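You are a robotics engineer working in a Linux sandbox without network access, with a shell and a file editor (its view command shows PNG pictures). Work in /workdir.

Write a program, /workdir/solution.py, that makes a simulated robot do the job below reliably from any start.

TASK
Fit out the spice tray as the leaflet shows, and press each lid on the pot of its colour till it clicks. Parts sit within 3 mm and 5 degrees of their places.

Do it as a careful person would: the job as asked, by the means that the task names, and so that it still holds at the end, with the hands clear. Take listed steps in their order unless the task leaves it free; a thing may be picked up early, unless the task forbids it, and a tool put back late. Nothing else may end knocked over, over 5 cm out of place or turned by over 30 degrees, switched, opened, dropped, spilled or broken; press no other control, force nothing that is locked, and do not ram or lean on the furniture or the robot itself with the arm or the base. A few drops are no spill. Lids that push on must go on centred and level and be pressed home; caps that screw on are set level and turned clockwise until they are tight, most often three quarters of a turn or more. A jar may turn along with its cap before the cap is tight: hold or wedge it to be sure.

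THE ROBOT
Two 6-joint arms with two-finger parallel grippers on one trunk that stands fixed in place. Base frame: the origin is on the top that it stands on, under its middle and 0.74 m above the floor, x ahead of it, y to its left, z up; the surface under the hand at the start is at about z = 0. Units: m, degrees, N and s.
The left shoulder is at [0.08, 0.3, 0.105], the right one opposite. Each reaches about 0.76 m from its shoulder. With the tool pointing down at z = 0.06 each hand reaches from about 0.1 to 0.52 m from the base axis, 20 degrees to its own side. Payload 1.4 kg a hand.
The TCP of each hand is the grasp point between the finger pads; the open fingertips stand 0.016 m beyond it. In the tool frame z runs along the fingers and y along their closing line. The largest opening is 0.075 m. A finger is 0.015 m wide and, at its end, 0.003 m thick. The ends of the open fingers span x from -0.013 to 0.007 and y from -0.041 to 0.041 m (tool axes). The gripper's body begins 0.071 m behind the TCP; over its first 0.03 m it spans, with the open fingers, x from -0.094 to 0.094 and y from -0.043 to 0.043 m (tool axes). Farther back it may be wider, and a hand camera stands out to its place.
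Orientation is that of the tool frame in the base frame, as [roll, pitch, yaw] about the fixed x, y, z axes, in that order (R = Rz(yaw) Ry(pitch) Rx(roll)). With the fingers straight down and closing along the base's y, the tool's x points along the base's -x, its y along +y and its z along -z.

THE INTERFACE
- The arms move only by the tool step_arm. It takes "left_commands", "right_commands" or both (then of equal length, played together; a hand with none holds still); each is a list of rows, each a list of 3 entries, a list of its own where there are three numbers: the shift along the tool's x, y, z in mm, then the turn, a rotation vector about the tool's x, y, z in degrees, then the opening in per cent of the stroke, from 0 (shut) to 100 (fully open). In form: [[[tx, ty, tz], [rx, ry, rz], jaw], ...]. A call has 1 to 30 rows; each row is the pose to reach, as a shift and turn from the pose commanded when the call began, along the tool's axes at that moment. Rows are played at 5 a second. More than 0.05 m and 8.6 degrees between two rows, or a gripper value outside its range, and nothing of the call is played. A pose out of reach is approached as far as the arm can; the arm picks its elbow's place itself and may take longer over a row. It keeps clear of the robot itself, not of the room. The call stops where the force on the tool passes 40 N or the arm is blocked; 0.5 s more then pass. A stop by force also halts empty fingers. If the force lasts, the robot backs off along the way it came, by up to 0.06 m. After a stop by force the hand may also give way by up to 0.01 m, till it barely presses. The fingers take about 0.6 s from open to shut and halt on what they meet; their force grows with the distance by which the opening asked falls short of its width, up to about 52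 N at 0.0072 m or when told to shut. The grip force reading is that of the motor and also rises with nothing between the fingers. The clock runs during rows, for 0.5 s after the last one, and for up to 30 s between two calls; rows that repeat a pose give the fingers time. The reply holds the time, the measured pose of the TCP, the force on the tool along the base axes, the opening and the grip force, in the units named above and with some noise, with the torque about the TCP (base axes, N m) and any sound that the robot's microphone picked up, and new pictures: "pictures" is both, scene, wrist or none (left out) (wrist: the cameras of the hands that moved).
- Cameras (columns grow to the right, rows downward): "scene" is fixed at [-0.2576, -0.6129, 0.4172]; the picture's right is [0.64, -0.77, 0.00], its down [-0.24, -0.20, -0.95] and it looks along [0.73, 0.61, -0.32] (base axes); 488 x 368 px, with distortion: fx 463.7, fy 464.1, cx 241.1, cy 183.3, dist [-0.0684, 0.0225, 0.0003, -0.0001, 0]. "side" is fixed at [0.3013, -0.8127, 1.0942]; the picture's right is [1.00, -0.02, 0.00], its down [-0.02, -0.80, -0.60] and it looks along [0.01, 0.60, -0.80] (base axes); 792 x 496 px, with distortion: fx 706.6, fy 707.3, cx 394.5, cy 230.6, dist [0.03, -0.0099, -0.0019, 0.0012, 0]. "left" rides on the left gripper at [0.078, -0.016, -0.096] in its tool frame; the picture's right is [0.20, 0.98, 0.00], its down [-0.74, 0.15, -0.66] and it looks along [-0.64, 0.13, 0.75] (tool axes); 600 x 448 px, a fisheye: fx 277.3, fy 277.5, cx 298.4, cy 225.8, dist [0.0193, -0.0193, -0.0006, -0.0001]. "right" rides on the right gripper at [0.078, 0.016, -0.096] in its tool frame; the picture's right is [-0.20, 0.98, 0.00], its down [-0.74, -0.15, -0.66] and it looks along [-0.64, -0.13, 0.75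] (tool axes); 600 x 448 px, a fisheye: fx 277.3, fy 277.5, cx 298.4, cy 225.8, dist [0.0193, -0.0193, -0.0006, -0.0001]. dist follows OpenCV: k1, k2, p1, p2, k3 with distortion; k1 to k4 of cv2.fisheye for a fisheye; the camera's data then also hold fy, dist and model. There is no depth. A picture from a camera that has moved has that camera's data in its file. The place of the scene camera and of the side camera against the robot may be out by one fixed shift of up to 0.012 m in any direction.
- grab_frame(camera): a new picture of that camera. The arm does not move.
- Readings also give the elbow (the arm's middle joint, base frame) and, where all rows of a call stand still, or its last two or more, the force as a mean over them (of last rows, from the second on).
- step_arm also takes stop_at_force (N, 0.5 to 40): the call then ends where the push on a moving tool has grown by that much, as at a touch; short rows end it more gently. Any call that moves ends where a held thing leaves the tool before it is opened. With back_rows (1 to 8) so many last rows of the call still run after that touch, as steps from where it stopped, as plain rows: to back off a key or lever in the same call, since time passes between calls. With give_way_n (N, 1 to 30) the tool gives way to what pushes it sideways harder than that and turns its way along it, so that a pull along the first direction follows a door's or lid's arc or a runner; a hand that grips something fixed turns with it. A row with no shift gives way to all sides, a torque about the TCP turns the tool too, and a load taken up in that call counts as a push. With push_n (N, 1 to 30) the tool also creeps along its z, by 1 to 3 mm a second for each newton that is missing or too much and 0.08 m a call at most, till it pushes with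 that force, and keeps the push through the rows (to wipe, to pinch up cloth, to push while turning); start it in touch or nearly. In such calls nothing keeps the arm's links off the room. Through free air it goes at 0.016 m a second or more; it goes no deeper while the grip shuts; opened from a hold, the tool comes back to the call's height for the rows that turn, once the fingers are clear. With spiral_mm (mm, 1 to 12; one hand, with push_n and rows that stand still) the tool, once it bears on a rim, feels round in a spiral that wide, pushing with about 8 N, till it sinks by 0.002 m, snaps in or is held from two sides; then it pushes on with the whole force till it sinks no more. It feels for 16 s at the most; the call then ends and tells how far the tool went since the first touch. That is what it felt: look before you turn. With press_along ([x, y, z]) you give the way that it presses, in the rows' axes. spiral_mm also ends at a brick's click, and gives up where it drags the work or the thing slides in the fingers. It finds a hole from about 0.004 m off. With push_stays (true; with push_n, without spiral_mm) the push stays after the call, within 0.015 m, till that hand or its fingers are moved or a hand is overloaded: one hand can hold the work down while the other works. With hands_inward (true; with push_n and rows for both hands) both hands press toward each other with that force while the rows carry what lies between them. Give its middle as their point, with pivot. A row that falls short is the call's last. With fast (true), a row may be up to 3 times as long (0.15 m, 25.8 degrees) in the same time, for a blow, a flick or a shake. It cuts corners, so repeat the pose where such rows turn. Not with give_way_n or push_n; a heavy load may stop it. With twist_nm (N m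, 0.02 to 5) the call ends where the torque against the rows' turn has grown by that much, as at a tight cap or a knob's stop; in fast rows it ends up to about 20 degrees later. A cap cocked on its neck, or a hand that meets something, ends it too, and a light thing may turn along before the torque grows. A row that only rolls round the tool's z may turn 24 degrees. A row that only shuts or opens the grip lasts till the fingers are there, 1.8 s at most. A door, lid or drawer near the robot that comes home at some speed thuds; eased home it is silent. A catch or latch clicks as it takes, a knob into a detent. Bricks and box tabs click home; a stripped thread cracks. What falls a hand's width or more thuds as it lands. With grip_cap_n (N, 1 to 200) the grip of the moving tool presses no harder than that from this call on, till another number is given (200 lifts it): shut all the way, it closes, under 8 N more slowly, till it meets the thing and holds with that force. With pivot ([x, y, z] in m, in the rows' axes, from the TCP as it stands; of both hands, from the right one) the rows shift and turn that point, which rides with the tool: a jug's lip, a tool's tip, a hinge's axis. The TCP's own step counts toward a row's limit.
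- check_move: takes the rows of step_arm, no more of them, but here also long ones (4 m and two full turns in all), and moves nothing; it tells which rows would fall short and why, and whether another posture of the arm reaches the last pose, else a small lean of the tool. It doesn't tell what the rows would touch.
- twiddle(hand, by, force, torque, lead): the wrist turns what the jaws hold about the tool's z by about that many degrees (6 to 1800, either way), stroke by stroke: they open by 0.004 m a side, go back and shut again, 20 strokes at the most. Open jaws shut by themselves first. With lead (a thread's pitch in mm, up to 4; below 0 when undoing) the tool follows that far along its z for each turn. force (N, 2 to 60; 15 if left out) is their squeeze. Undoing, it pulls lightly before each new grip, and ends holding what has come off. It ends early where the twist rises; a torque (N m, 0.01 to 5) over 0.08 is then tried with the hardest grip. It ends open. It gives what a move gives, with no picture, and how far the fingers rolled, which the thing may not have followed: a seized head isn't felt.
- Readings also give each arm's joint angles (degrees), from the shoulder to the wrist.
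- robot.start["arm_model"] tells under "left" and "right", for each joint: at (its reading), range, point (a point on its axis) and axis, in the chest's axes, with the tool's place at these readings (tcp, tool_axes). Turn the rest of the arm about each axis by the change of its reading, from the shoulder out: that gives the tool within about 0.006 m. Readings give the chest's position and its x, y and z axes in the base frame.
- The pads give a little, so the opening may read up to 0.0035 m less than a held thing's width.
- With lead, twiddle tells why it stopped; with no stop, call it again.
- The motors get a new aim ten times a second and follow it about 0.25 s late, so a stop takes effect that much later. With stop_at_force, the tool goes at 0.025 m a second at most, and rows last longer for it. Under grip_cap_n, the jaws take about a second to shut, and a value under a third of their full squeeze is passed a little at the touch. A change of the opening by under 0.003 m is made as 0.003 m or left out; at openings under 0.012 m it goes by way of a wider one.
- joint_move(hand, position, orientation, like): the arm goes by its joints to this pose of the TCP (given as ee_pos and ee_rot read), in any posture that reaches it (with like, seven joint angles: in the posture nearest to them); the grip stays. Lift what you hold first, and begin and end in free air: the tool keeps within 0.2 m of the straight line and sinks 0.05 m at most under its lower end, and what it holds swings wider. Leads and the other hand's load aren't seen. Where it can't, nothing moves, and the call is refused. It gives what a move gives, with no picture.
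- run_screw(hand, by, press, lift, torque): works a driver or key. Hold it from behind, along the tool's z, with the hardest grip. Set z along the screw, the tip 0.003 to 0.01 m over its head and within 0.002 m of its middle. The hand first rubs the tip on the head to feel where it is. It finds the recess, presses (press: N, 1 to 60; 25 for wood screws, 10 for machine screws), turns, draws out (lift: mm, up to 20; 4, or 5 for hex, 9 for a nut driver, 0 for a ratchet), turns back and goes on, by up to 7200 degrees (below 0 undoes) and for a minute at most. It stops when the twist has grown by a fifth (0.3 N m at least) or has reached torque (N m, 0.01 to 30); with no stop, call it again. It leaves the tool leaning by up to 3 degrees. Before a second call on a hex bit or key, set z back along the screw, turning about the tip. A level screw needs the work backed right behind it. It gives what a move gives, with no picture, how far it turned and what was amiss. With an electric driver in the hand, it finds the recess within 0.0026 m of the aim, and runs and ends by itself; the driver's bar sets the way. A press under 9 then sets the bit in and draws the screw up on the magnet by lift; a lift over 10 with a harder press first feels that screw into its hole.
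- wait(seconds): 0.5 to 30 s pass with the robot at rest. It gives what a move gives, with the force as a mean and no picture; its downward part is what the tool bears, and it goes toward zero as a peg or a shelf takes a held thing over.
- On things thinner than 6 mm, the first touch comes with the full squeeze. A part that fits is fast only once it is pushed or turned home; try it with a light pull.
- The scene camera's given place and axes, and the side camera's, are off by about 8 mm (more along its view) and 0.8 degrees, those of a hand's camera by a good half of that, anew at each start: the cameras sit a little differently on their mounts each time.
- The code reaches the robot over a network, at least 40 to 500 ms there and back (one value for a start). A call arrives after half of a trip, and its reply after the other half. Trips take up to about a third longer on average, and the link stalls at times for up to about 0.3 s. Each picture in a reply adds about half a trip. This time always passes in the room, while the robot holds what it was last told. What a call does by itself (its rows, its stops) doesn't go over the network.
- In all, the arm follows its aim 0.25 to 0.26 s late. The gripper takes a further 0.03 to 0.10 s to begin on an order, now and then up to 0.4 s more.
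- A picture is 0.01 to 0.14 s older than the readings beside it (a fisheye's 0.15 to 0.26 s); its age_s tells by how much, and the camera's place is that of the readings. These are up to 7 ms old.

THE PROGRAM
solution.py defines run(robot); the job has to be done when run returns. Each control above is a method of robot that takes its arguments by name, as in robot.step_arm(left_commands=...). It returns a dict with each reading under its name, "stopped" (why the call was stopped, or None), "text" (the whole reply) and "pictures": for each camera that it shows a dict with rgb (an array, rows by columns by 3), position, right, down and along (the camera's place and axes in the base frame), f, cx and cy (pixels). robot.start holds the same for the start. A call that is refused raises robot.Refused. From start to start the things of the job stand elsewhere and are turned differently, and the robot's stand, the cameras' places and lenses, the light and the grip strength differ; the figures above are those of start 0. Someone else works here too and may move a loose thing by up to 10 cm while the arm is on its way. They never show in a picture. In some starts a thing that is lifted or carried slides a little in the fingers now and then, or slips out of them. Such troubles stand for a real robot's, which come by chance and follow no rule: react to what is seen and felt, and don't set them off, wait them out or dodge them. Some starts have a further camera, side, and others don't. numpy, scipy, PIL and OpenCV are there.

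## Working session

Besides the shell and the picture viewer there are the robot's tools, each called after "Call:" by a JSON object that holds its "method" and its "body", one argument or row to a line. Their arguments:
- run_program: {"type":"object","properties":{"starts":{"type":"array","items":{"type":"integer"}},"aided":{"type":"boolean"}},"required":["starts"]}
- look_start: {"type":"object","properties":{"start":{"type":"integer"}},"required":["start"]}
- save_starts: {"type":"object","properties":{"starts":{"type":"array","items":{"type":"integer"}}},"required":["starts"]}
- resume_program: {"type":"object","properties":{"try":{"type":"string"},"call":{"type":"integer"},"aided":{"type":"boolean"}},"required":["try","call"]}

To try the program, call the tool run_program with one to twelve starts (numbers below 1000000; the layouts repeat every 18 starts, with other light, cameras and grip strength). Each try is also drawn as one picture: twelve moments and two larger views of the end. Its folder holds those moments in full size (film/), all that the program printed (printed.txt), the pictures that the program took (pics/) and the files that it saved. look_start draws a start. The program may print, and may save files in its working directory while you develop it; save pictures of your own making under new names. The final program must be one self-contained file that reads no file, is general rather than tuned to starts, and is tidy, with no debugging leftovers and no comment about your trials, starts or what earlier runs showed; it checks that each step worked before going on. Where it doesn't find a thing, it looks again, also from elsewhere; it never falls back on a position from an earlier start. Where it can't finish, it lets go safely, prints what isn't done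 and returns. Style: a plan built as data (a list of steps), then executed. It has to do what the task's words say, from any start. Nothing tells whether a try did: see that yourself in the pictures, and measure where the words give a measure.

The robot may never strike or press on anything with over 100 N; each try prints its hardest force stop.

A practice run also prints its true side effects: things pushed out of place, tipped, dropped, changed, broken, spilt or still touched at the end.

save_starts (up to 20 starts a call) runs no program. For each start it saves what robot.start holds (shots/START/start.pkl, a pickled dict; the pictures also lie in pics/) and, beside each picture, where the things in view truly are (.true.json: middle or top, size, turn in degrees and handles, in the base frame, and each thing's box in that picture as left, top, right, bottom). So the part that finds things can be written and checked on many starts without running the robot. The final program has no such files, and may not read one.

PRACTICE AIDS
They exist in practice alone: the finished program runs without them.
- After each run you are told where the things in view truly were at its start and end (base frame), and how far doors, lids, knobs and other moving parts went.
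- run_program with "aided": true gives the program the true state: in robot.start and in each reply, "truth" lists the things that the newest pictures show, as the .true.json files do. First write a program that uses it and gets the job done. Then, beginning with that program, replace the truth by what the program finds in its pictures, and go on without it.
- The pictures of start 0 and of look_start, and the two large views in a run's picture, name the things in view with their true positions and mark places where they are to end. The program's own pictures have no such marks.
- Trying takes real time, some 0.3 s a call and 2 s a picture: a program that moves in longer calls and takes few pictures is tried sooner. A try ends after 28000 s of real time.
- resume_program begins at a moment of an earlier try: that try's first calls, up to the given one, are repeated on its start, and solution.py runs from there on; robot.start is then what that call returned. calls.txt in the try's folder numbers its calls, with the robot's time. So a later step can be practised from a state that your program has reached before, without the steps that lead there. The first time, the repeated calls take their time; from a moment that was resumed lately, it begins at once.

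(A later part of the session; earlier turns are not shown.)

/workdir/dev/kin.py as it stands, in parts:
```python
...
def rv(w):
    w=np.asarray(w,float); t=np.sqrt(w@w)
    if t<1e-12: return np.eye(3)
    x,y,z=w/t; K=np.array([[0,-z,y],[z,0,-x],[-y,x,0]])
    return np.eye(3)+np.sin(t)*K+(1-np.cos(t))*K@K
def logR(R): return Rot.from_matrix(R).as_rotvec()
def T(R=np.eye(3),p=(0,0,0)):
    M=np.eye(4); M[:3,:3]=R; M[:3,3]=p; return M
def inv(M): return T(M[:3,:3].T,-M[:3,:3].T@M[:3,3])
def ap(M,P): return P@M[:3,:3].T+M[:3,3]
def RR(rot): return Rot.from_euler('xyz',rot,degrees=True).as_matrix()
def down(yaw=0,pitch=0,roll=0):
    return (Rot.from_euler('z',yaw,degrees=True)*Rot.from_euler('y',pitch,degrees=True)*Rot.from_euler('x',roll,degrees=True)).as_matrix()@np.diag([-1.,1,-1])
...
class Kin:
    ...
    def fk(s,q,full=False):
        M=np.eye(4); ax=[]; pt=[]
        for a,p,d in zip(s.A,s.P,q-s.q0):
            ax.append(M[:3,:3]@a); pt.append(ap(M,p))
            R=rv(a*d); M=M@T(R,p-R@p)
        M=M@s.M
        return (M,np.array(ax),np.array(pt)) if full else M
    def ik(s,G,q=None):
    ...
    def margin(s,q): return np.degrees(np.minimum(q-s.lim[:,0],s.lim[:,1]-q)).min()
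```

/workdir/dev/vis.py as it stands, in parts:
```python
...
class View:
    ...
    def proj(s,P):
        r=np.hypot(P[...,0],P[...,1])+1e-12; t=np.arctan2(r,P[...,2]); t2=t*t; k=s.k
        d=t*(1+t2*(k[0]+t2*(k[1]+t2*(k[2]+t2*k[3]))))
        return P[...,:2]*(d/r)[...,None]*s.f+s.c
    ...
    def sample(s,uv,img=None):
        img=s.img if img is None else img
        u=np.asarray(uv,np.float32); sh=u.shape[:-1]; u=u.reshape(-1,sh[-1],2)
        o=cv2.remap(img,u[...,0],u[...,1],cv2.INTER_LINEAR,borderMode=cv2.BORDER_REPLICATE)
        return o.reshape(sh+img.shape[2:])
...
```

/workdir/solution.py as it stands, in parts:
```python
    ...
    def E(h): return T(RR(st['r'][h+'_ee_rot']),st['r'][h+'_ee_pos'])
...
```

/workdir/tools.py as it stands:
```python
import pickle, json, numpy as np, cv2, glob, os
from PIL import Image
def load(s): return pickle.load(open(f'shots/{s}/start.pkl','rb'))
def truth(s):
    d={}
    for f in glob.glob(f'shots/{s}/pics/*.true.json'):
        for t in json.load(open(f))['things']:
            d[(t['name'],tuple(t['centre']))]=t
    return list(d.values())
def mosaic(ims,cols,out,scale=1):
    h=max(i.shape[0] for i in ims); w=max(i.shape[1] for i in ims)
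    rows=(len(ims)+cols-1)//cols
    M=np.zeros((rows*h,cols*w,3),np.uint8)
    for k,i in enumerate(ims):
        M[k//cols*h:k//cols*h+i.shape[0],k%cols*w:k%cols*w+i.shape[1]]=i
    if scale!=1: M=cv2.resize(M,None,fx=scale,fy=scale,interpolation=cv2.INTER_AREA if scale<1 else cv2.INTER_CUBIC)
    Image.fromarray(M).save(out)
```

View /tmp/a.png

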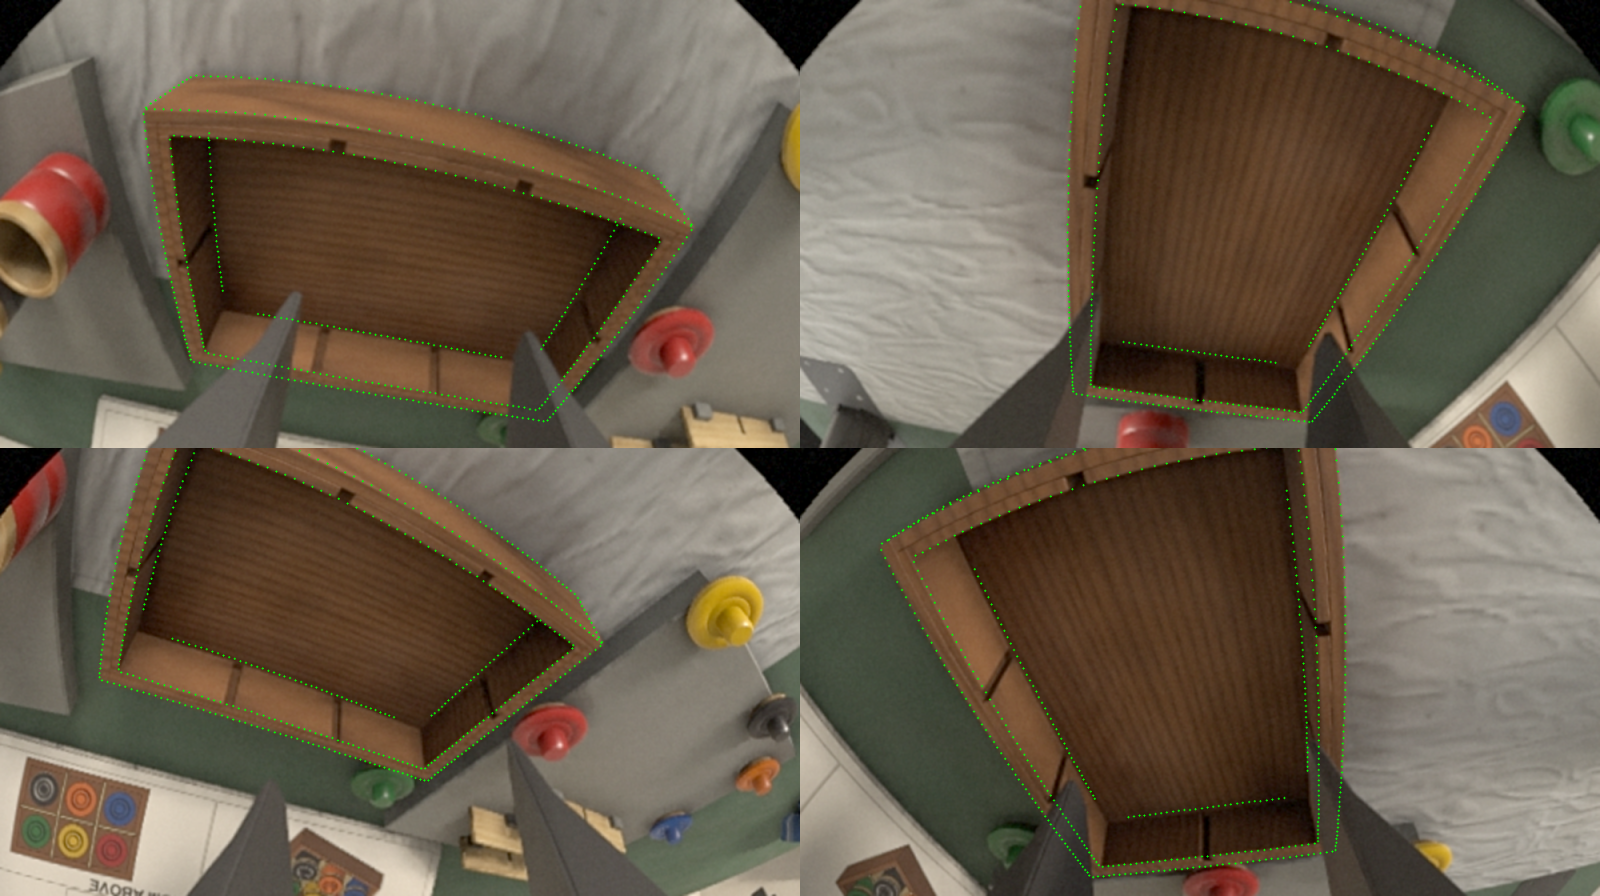

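```bash
cd /workdir; cat > /tmp/t2.py <<'EOF'
import sys; sys.path.insert(0,'dev'); sys.path.insert(0,'.')
from vis import *; from tools import *
from scipy.optimize import least_squares
np.set_printoptions(precision=2,suppress=True,linewidth=200)
res=pickle.load(open('/tmp/res.pkl','rb')); st=load(0)
for h in ('left','right'):
    K=Kin(st,h); R=[r for r in res if r[0]==h]
    Q=[np.radians(r[1])[J] for r in R]
    M0=inv(K.fk(Q[0]))@R[0][2]
    def f(x,show=False):
        out=[]
        for q,r in zip(Q,R):
            Tr=K.fk(q); E=K.fk(q+x[:6])@inv(Tr)
            C=E@r[2]@inv(M0)@T(rv(x[9:12]),x[6:9])@M0
            # error at the tcp
            a=C@inv(M0); b=r[3]@inv(M0)
            out.append(np.r_[(b[:3,3]-a[:3,3])*1000,np.degrees(logR(b[:3,:3]@a[:3,:3].T))*3])
        if show: return np.array(out)
        return np.r_[np.ravel(out),x[:6]/0.03*.5,x[6:9]/0.005*.5,x[9:]/0.008*.5]
    x=least_squares(f,np.zeros(12)).x
    print(h,'joint',np.degrees(x[:6]),'cam',x[6:9]*1000,np.degrees(x[9:]))
    o=f(x,True); o[:,3:]/=3; print(np.c_[o,np.degrees(Q)])
EOF
python3 /tmp/t2.py
```

```text
left joint [ 0.5  -1.06  2.05 -2.61 -0.81  0.01] cam [ 6.08 -6.92 -5.93] [-0.63  0.33  0.05]
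[[  0.12   2.7   -0.63  -0.38  -0.21  -0.02  48.    37.2   66.3   69.3   97.    47.4 ]
 [  0.52   0.9    0.28   0.01  -0.18  -0.    49.7   27.5   73.9   59.2   91.8    4.7 ]
 [  0.38   1.08  -1.07  -0.09  -0.05   0.12  51.7   39.6   62.3   70.    83.9  -37.6 ]
 [  0.12  -0.14   0.12   0.01  -0.31  -0.13  47.    29.6   80.1   51.8   73.6  -40.3 ]
 [ -0.72  -0.43  -0.44   0.17   0.23   0.12  59.2   33.2   72.1   63.6  108.2   14.2 ]
 [  0.81  -0.22   0.58  -0.09  -0.21   0.07  47.8   28.9   79.6   56.    75.8    3.  ]
 [ -0.89  -0.59  -0.19   0.15   0.24   0.12  59.1   32.7   72.7   63.4  107.8   14.2 ]
 [ -0.74  -0.82   0.08   0.08   0.06  -0.02  53.8   30.1   76.1   59.5   92.4    8.6 ]
 [  0.24  -0.28   1.41   0.13  -0.18  -0.07  54.5   16.5   98.4   35.7   94.5    8.6 ]
 [ -0.86  -0.97   0.51   0.08  -0.    -0.09  53.8   29.3   76.9   58.8   92.6    8.5 ]
 [ -0.86  -0.18  -0.7   -0.08   0.09   0.05  53.    40.4   59.1   75.4   90.7    8.  ]
 [  0.62   0.17   0.2    0.03   0.12   0.14  53.6   30.    76.3   59.    92.1    8.1 ]
 [ -0.47   0.47  -0.35  -0.11  -0.29  -0.06  53.7   30.3   75.3   61.6   98.2   32.6 ]
 [ -0.21  -0.27  -0.02   0.11   0.03   0.07  53.6   29.7   76.9   58.9   92.2    8.5 ]
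 [  0.22  -0.21  -0.15  -0.07   0.12  -0.    53.6   29.8   76.5   59.6   85.9  -15.8 ]
 [  0.02  -0.19   0.09   0.03   0.08   0.1   53.7   29.7   76.6   58.9   91.9    8.1 ]]
right joint [ 1.21 -0.79  1.77 -2.68  0.58  0.73] cam [ 3.42  3.83 -4.15] [0.63 0.94 0.  ]
[[ -0.56  -2.36  -0.83   0.57  -0.17   0.12  42.3   25.8   84.1   62.6   96.2   41.7 ]
 [  0.74  -0.53  -0.29  -0.21  -0.12   0.01  43.8   16.8   88.8   54.8   89.7   -0.9 ]
 [  0.35  -0.86  -0.88  -0.     0.04  -0.09  44.4   25.    85.4   62.5   83.1  -45.1 ]
 [  0.32  -0.1    0.26   0.04  -0.2    0.19  38.5   18.3   96.    49.8   71.   -48.9 ]
 [  0.7   -0.42   0.09   0.17  -0.22  -0.28  39.4   17.3   95.8   53.6   73.5   -5.8 ]
 [ -0.49   0.49  -0.16  -0.29   0.29  -0.08  52.9   17.1   95.4   54.3  106.7    7.6 ]
 [  0.15   0.18   0.39   0.12  -0.23  -0.13  39.5   16.9   96.1   53.6   73.9   -5.5 ]
 [  0.22  -0.02   0.21  -0.11   0.09  -0.14  45.9   15.8   96.5   53.    89.9    0.9 ]
 [  0.34   0.45   1.27  -0.35  -0.24  -0.01  46.2    3.3  113.8   33.2   90.6    1.1 ]
 [ -0.69   0.6    0.31  -0.09   0.06  -0.02  46.3   15.3   96.6   52.9   90.7    1.  ]
 [ -0.71   0.39  -0.71   0.03   0.18  -0.17  46.2   24.7   84.    66.    90.3    1.  ]
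 [ -0.64   0.77   0.28  -0.03   0.05  -0.    46.    15.8   96.2   52.9   90.2    1.1 ]
 [ -0.87  -0.03  -0.32   0.16  -0.31   0.13  46.1   15.9   96.    54.2   96.2   25.1 ]
 [  0.02   0.17   0.15  -0.09   0.04  -0.14  46.2   15.8   96.2   53.1   90.7    1.2 ]
 [ -0.15   0.58  -0.08  -0.05   0.14   0.13  46.    16.    95.8   54.1   84.   -23.  ]
 [ -0.35   0.48   0.24  -0.08   0.11  -0.03  46.1   15.8   96.2   53.2   89.9    0.6 ]]
```

```bash
cd /workdir
cat > dev/rig.py <<'EOF'
import numpy as np, pickle
from kin import *
class Rig:
    def __init__(s,robot):
        s.robot=robot; s.K={h:Kin(robot.start,h) for h in ('left','right')}; s.r=robot.start; s.C={}; s.LOG=[('start',None,None,robot.start)]; s.jaw={'left':100,'right':100}
    def E(s,h): return T(RR(s.r[h+'_ee_rot']),s.r[h+'_ee_pos'])
    def log(s,tag,h,r):
        s.r=r; s.LOG.append((tag,h,s.C.get(h),r)); e=s.E(h)
        print(len(s.LOG)-1,h[0],tag,np.round((e[:3,3]-s.C[h][:3,3])*1000,1),'p',np.round(e[:3,3]*1000,1),r[h+'_contact_force'],'w',r[h+'_gripper_width'],r[h+'_grip_force'],r['stopped'] or '',[v for k,v in r.items() if 'reach' in k] or '')
    def jm(s,h,G):
        r=s.robot.joint_move(hand=h,position=list(G[:3,3]),orientation=list(Rot.from_matrix(G[:3,:3]).as_euler('xyz',degrees=True))); s.C[h]=G; s.log('jm',h,r)
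    def play(s,h,Gs,jaw=None,pics=None,tag='',**kw):
        rows=[]
        if jaw is not None: s.jaw[h]=jaw
        for G in Gs:
            D=inv(s.C[h])@G; rows.append([list(D[:3,3]*1000),list(np.degrees(logR(D[:3,:3]))),s.jaw[h]])
        kw[h+'_commands']=rows
        if pics: kw['pictures']=pics
        r=s.robot.step_arm(**kw); s.C[h]=Gs[-1]; s.log(tag,h,r); return r
    def go(s,h,G,jaw=None,pics='wrist',tag='',**kw):
        K=s.K[h]; q0,_=K.ik(s.C[h]); q1,ok=K.ik(G)
        if not ok or K.margin(q1)<1: print('unreachable',tag,G[:3,3]); return
        d=np.linalg.norm(G[:3,3]-s.C[h][:3,3]); a=np.degrees(np.linalg.norm(logR(G[:3,:3]@s.C[h][:3,:3].T)))
        n=int(max(1,np.ceil(d/0.025),np.ceil(a/7)))
        return s.play(h,[K.fk(q0+(q1-q0)*k/n) for k in range(1,n+1)]+[G]*2,jaw,pics,tag,**kw)
    def grab(s,cam,tag=''):
        r=s.robot.grab_frame(camera=cam); s.LOG.append((tag,cam,None,r)); print(len(s.LOG)-1,'grab',cam,tag,list(r)[:6]); return r
    def save(s): pickle.dump(s.LOG,open('log.pkl','wb'))
def P(p,yaw=0,pitch=0,roll=0): return T(down(yaw,pitch,roll),p)
EOF
cat > solution.py <<'EOF'
import sys
sys.path.insert(0,'/workdir/dev')
from rig import *
def run(robot):
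    g=Rig(robot)
    g.jm('left',P([0.38,0.25,0.12],0,-10)); g.jm('right',P([0.3,-0.35,0.13],0,-10))
    # fingers over the cloth
    g.go('left',P([0.22,0.02,0.10],-90,0),pics=None)
    for j in (100,60,30,0): g.go('left',P([0.2,0.0,0.04],-110,0),jaw=j,tag=f'fing{j}')
    g.go('left',P([0.22,0.02,0.10],-60,0),jaw=100,pics=None)
    # lid close-ups
    g.go('left',P([0.27,0.297,0.10],0,0),pics=None)
    for p,pi in (([0.27,0.297,0.064],0),([0.28,0.297,0.066],-35),([0.255,0.297,0.066],15)): g.go('left',P(p,0,pi),tag='lid')
    g.go('left',P([0.27,0.297,0.10],0,0),pics=None)
    # left hand seen from the right
    g.go('left',P([0.27,0.04,0.1],0,0),jaw=60,pics=None)
    g.go('right',P([0.27,-0.2,0.16],70,-20),pics=None)
    g.go('right',P([0.27,-0.10,0.19],90,-65),tag='see')
    g.go('right',P([0.27,-0.08,0.19],90,-55),tag='see')
    g.go('left',P([0.25,0.06,0.1],45,0),pics=None); g.grab('right','see45')
    g.go('left',P([0.25,0.06,0.1],-90,0),pics=None); g.grab('right','see-90')
    g.go('left',P([0.25,0.12,0.1],0,0),pics=None); g.grab('right','far')
    g.go('left',P([0.3,0.3,0.12],0,-10),pics=None)
    g.go('right',P([0.27,-0.2,0.16],70,-20),pics=None)
    g.go('right',P([0.22,-0.05,0.11],90,0),pics=None)
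    for j in (100,60,30,0): g.go('right',P([0.2,-0.02,0.04],110,0),jaw=j,tag=f'fing{j}')
    g.go('right',P([0.22,-0.05,0.11],90,0),jaw=100,pics=None)
    g.go('right',P([0.3,-0.338,0.12],0,0),pics=None)
    for p,pi in (([0.3,-0.338,0.09],0),([0.32,-0.338,0.095],-35)): g.go('right',P(p,0,pi),tag='pot')
    g.save()
EOF
```

```text
(no output)
```

Call:
{"method": "run_program", "body": {
  "starts": [0]
}}

```text
start 0: the program ran to its end; ended at 70 s after 34 calls; force stops 0; side effects: none; picture: runs/005_start0/film.png
truly, at the start (base frame, m): spice tray middle [0.348, -0.04, 0.018], turned -90.0 degrees; long divider middle [0.446, 0.205, 0.032], turned -90.0 degrees; short divider middle [0.403, 0.205, 0.032], turned -90.0 degrees; short divider middle [0.489, 0.205, 0.032], turned -90.0 degrees; red spice pot middle [0.332, -0.187, 0.039], turned 176.0 degrees; yellow spice pot middle [0.489, -0.358, 0.039], turned 177.0 degrees; green spice pot middle [0.235, -0.241, 0.021], turned 114.0 degrees; blue spice pot middle [0.347, -0.399, 0.039], turned 8.0 degrees; orange spice pot middle [0.3, -0.338, 0.039], turned 162.0 degrees; black spice pot middle [0.373, -0.248, 0.039], turned -83.0 degrees; red pot lid middle [0.348, 0.091, 0.03], turned 81.0 degrees; yellow pot lid middle [0.231, 0.095, 0.03], turned 169.0 degrees; green pot lid middle [0.465, 0.056, 0.012], turned -142.0 degrees; blue pot lid middle [0.369, 0.311, 0.03], turned -132.0 degrees; orange pot lid middle [0.27, 0.297, 0.03], turned -104.0 degrees; black pot lid middle [0.236, 0.217, 0.03], turned 63.0 degrees
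truly, at the end (base frame, m): spice tray middle [0.348, -0.04, 0.018], turned -90.0 degrees; long divider middle [0.446, 0.205, 0.032], turned -90.0 degrees; short divider middle [0.403, 0.205, 0.032], turned -90.0 degrees; short divider middle [0.489, 0.205, 0.032], turned -90.0 degrees; red spice pot middle [0.332, -0.187, 0.039], turned 176.0 degrees; yellow spice pot middle [0.489, -0.358, 0.039], turned 177.0 degrees; green spice pot middle [0.235, -0.241, 0.021], turned 114.0 degrees; blue spice pot middle [0.347, -0.399, 0.039], turned 8.0 degrees; orange spice pot middle [0.3, -0.338, 0.039], turned 162.0 degrees; black spice pot middle [0.373, -0.248, 0.039], turned -83.0 degrees; red pot lid middle [0.348, 0.091, 0.03], turned 81.0 degrees; yellow pot lid middle [0.231, 0.095, 0.03], turned 169.0 degrees; green pot lid middle [0.465, 0.056, 0.012], turned -142.0 degrees; blue pot lid middle [0.369, 0.311, 0.03], turned -132.0 degrees; orange pot lid middle [0.27, 0.297, 0.03], turned -104.0 degrees; black pot lid middle [0.236, 0.217, 0.03], turned 63.0 degrees
0.5, -0.2] w 0.075 0.1  
3 l  [ 0.1 -1.7  0.2] p [220.1  18.3 100.2] [-1.0, 0.3, 0.0] w 0.075 0.0  
4 l fing100 [ 2.6 -0.1  2.6] p [ 2.026e+02 -1.000e-01  4.260e+01] [-0.1, 0.6, -0.6] w 0.075 0.1  
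5 l fing60 [1.9 0.9 0.8] p [201.9   0.9  40.8] [-0.1, -1.1, 0.2] w 0.045 0.0  
6 l fing30 [2.  0.9 0.8] p [202.    0.9  40.8] [0.7, -1.0, 0.4] w 0.023 0.0  
7 l fing0 [1.7 0.8 0.8] p [201.7   0.8  40.8] [0.4, 1.2, 0.4] w 0.0 39.9  
8 l  [-0.3 -1.9 -0.3] p [219.7  18.1  99.7] [0.2, -0.6, 0.5] w 0.0745 0.1  
9 l  [ 1.3 -1.2 -1.5] p [271.3 295.8  98.5] [0.0, 0.0, 0.9] w 0.0745 0.0  
10 l lid [ 2.5 -0.8  1.4] p [272.5 296.2  65.4] [0.3, -0.3, -0.1] w 0.0745 0.0  
11 l lid [0.4 0.  0.4] p [280.4 297.   66.4] [0.4, 0.5, 0.9] w 0.0745 0.1  
12 l lid [-0.3 -0.2 -0.5] p [254.7 296.8  65.5] [-0.8, 0.5, 0.1] w 0.0745 0.1  
13 l  [-0.5  0.3 -0.9] p [269.5 297.3  99.1] [-0.6, -0.9, 0.3] w 0.0745 0.1  
14 l  [-0.9 -0.2 -2.2] p [269.1  39.8  97.8] [-1.0, 0.7, -1.1] w 0.0445 0.1  
15 r  [0.5 0.8 0.5] p [ 270.5 -199.2  160.5] [-0.2, -0.2, -0.7] w 0.075 0.0  
16 r see [-0.4 -1.3  0.8] p [ 269.6 -101.3  190.8] [0.5, 0.3, -0.7] w 0.075 0.0  
17 r see [ 0.1 -0.5  1.7] p [270.1 -80.5 191.7] [0.3, 0.0, 1.0] w 0.075 0.0  
18 l  [-0.6 -0.9 -1.3] p [249.4  59.1  98.7] [0.0, -1.0, -0.6] w 0.0445 0.1  
19 grab right see45 ['stopped', 'text', 'taken', 'pictures']
20 l  [0.8 0.1 0.9] p [250.8  60.1 100.9] [-0.5, 1.2, 0.2] w 0.0445 0.0  
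21 grab right see-90 ['stopped', 'text', 'taken', 'pictures']
22 l  [ 0.3 -0.5 -0.3] p [250.3 119.5  99.7] [1.1, -1.0, 0.5] w 0.0445 0.1  
23 grab right far ['stopped', 'text', 'taken', 'pictures']
24 l  [-0.6  0.5  1.5] p [299.4 300.5 121.5] [-0.3, 0.6, 0.5] w 0.0445 0.0  
25 r  [ 1.9  0.9 -2.4] p [ 271.9 -199.1  157.6] [0.5, -0.7, -0.8] w 0.075 0.2  
26 r  [ 0.3 -1.   1. ] p [220.3 -51.  111. ] [-0.2, -0.6, -1.1] w 0.075 0.1  
27 r fing100 [1.1 0.3 1.1] p [201.1 -19.7  41.1] [0.5, 0.5, -0.6] w 0.075 0.0  
28 r fing60 [1.3 0.2 1.1] p [201.3 -19.8  41.1] [0.4, -1.2, 0.6] w 0.045 0.1  
29 r fing30 [ 1.3 -0.2  0.7] p [201.3 -20.2  40.7] [0.3, -0.3, -0.2] w 0.023 0.1  
30 r fing0 [ 1.3 -0.1  0.7] p [201.3 -20.1  40.7] [0.3, -1.0, -0.5] w 0.0 40.0  
31 r  [-0.3 -0.8 -0.5] p [219.7 -50.8 109.5] [-0.2, 0.0, -1.1] w 0.075 0.1  
32 r  [-1.3  0.  -0.5] p [ 298.7 -338.   119.5] [-0.9, 0.3, -0.2] w 0.075 0.1  
33 r pot [ 0.8 -0.7  1.1] p [ 300.8 -338.7   91.1] [0.1, 0.0, 0.9] w 0.075 0.1  
34 r pot [ 0.4 -0.4  0.9] p [ 320.4 -338.4   95.9] [1.2, 0.3, 0.1] w 0.075 0.1
```

```bash
cd /workdir; cat >> tools.py <<'EOF'
def log(run):
    f=glob.glob(f'/workdir/runs/{run}*/log.pkl')[0]
    return pickle.load(open(f,'rb'))
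def bright(a,g=0.6): return (255*(a/255.)**g).astype(np.uint8)
def crop(a,box,s):
    x0,y0,x1,y1=box; return cv2.resize(a[y0:y1,x0:x1],None,fx=s,fy=s,interpolation=cv2.INTER_CUBIC)
EOF
python3 -c "
from tools import *
L=log('005')
im=lambda i: bright(list(L[i][3]['pictures'].values())[0]['rgb'])
mosaic([im(i) for i in (16,17,19,21,23,4)],3,'/tmp/a.png')
mosaic([crop(im(i),(200,60,400,260),2.6) for i in (10,11,12,33,34)],3,'/tmp/b.png')
"
```

```text
(no output)
```

View /tmp/a.png

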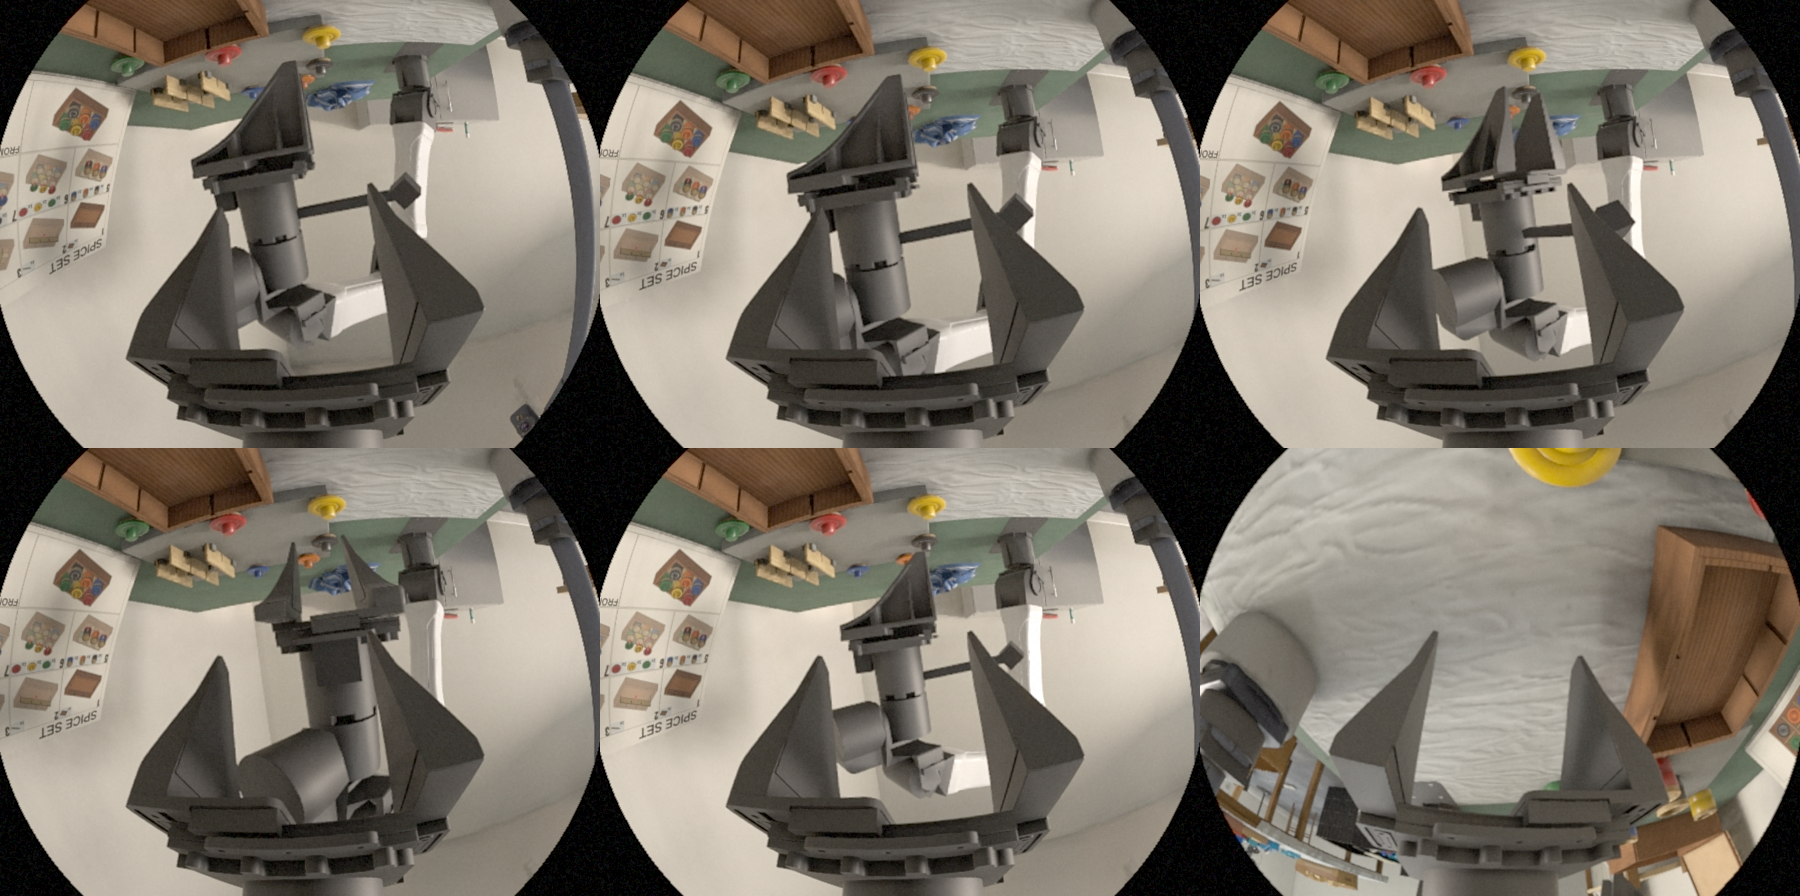

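View /tmp/b.png

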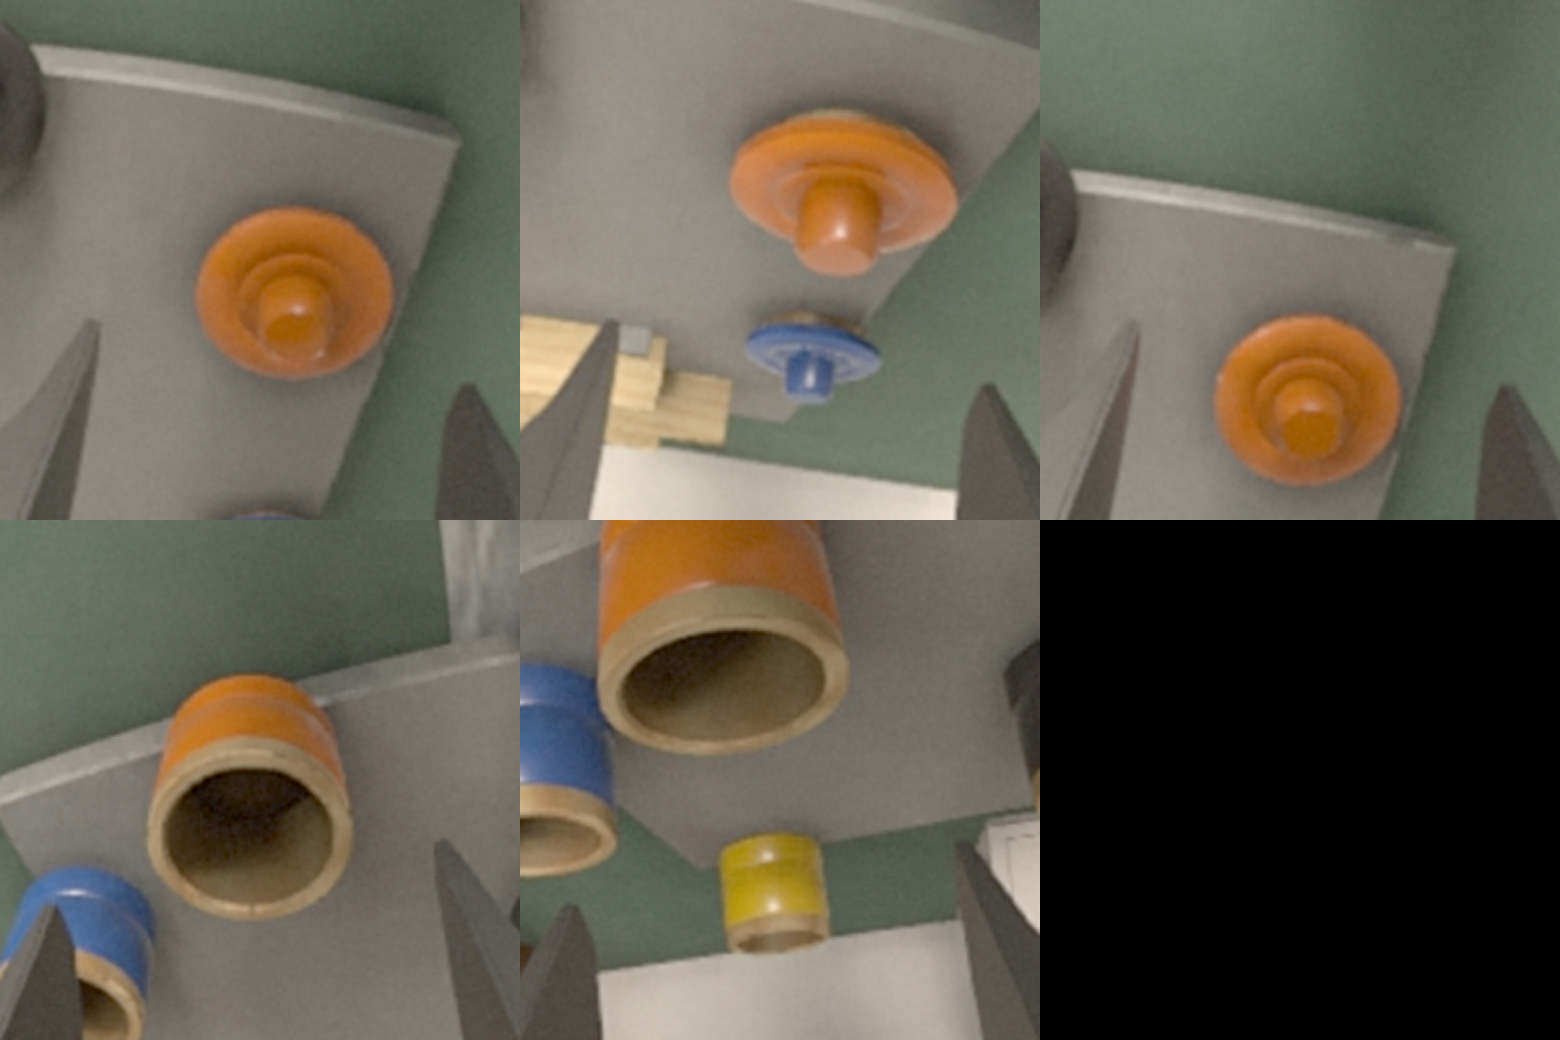

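```bash
cd /workdir; cat > /tmp/t.py <<'EOF'
import sys; sys.path.insert(0,'dev'); sys.path.insert(0,'.')
from vis import *; from tools import *
L=log('005'); st=L[0][3]
cal={'left':np.r_[np.radians([0.5,-1.06,2.05,-2.61,-0.81,0.01]),np.array([6.08,-6.92,-5.93])/1e3,np.radians([-0.63,0.33,0.05])],'right':np.r_[np.radians([1.21,-0.79,1.77,-2.68,0.58,0.73]),np.array([3.42,3.83,-4.15])/1e3,np.radians([0.63,0.94,0])]}
K={h:Kin(st,h) for h in cal}
def tool(h,r): return K[h].fk(np.radians(r[h+'_joint angles'])[J]+cal[h][:6])
def cam(h,r,v):
    M0=inv(K[h].fk(np.radians(r[h+'_joint angles'])[J]))@v.C; x=cal[h]
    return tool(h,r)@T(rv(x[9:]),x[6:9])@M0
def rect(i,j,o,a,b,ra,rb,s=4):
    v=View(L[i][3]['pictures']['right']); X=inv(cam('right',L[j][3],v))@tool('left',L[j][3])
    A,B=np.meshgrid(np.arange(*ra,1/s),np.arange(*rb,1/s)); Pp=(np.array(o)+A[...,None]*np.array(a)+B[...,None]*np.array(b))/1000
    im=bright(v.sample(v.proj(ap(X,Pp))).clip(0,255),0.55)
    for g in range(-300,300,20):
        if ra[0]<=g<ra[1]: im[::4,(g-ra[0])*s]=(255,0,0) if g==0 else (0,120,255); cv2.putText(im,str(g),((g-ra[0])*s+2,12),0,.4,(255,0,0))
        if rb[0]<=g<rb[1]: im[(g-rb[0])*s,::4]=(255,0,0) if g==0 else (0,120,255); cv2.putText(im,str(g),(2,(g-rb[0])*s-2),0,.4,(255,0,0))
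    return im
mosaic([rect(17,17,[0,-22,0],[1,0,0],[0,0,1],(-130,110),(-150,40)),rect(21,20,[-10,0,0],[0,1,0],[0,0,1],(-75,75),(-150,40))],2,'/tmp/a.png',0.9)
EOF
python3 /tmp/t.py
```

```text
(no output)
```

View /tmp/a.png

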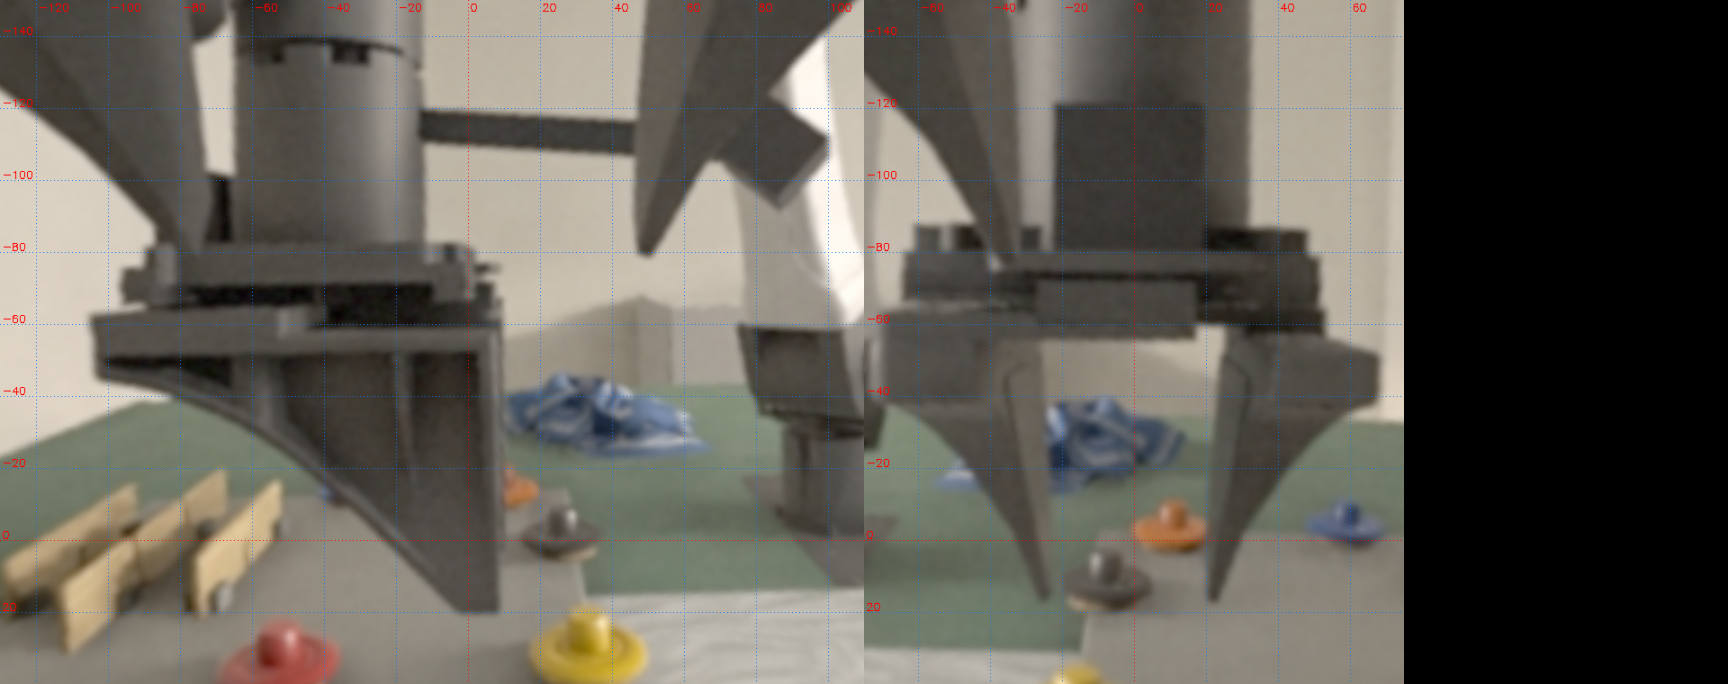

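```bash
cd /workdir
python3 -c "
from tools import *
L=log('005')
im=lambda i: bright(list(L[i][3]['pictures'].values())[0]['rgb'],0.5)
a=crop(im(4),(120,170,480,400),4)
for x in range(120,480,20): a[::6,(x-120)*4+2]=(255,0,0); cv2.putText(a,str(x),((x-120)*4+4,12),0,.4,(255,0,0))
for y in range(180,400,20): a[(y-170)*4+2,::6]=(255,0,0); cv2.putText(a,str(y),(2,(y-170)*4),0,.4,(255,0,0))
Image.fromarray(a).save('/tmp/a.png')
"
```

```text
(no output)
```

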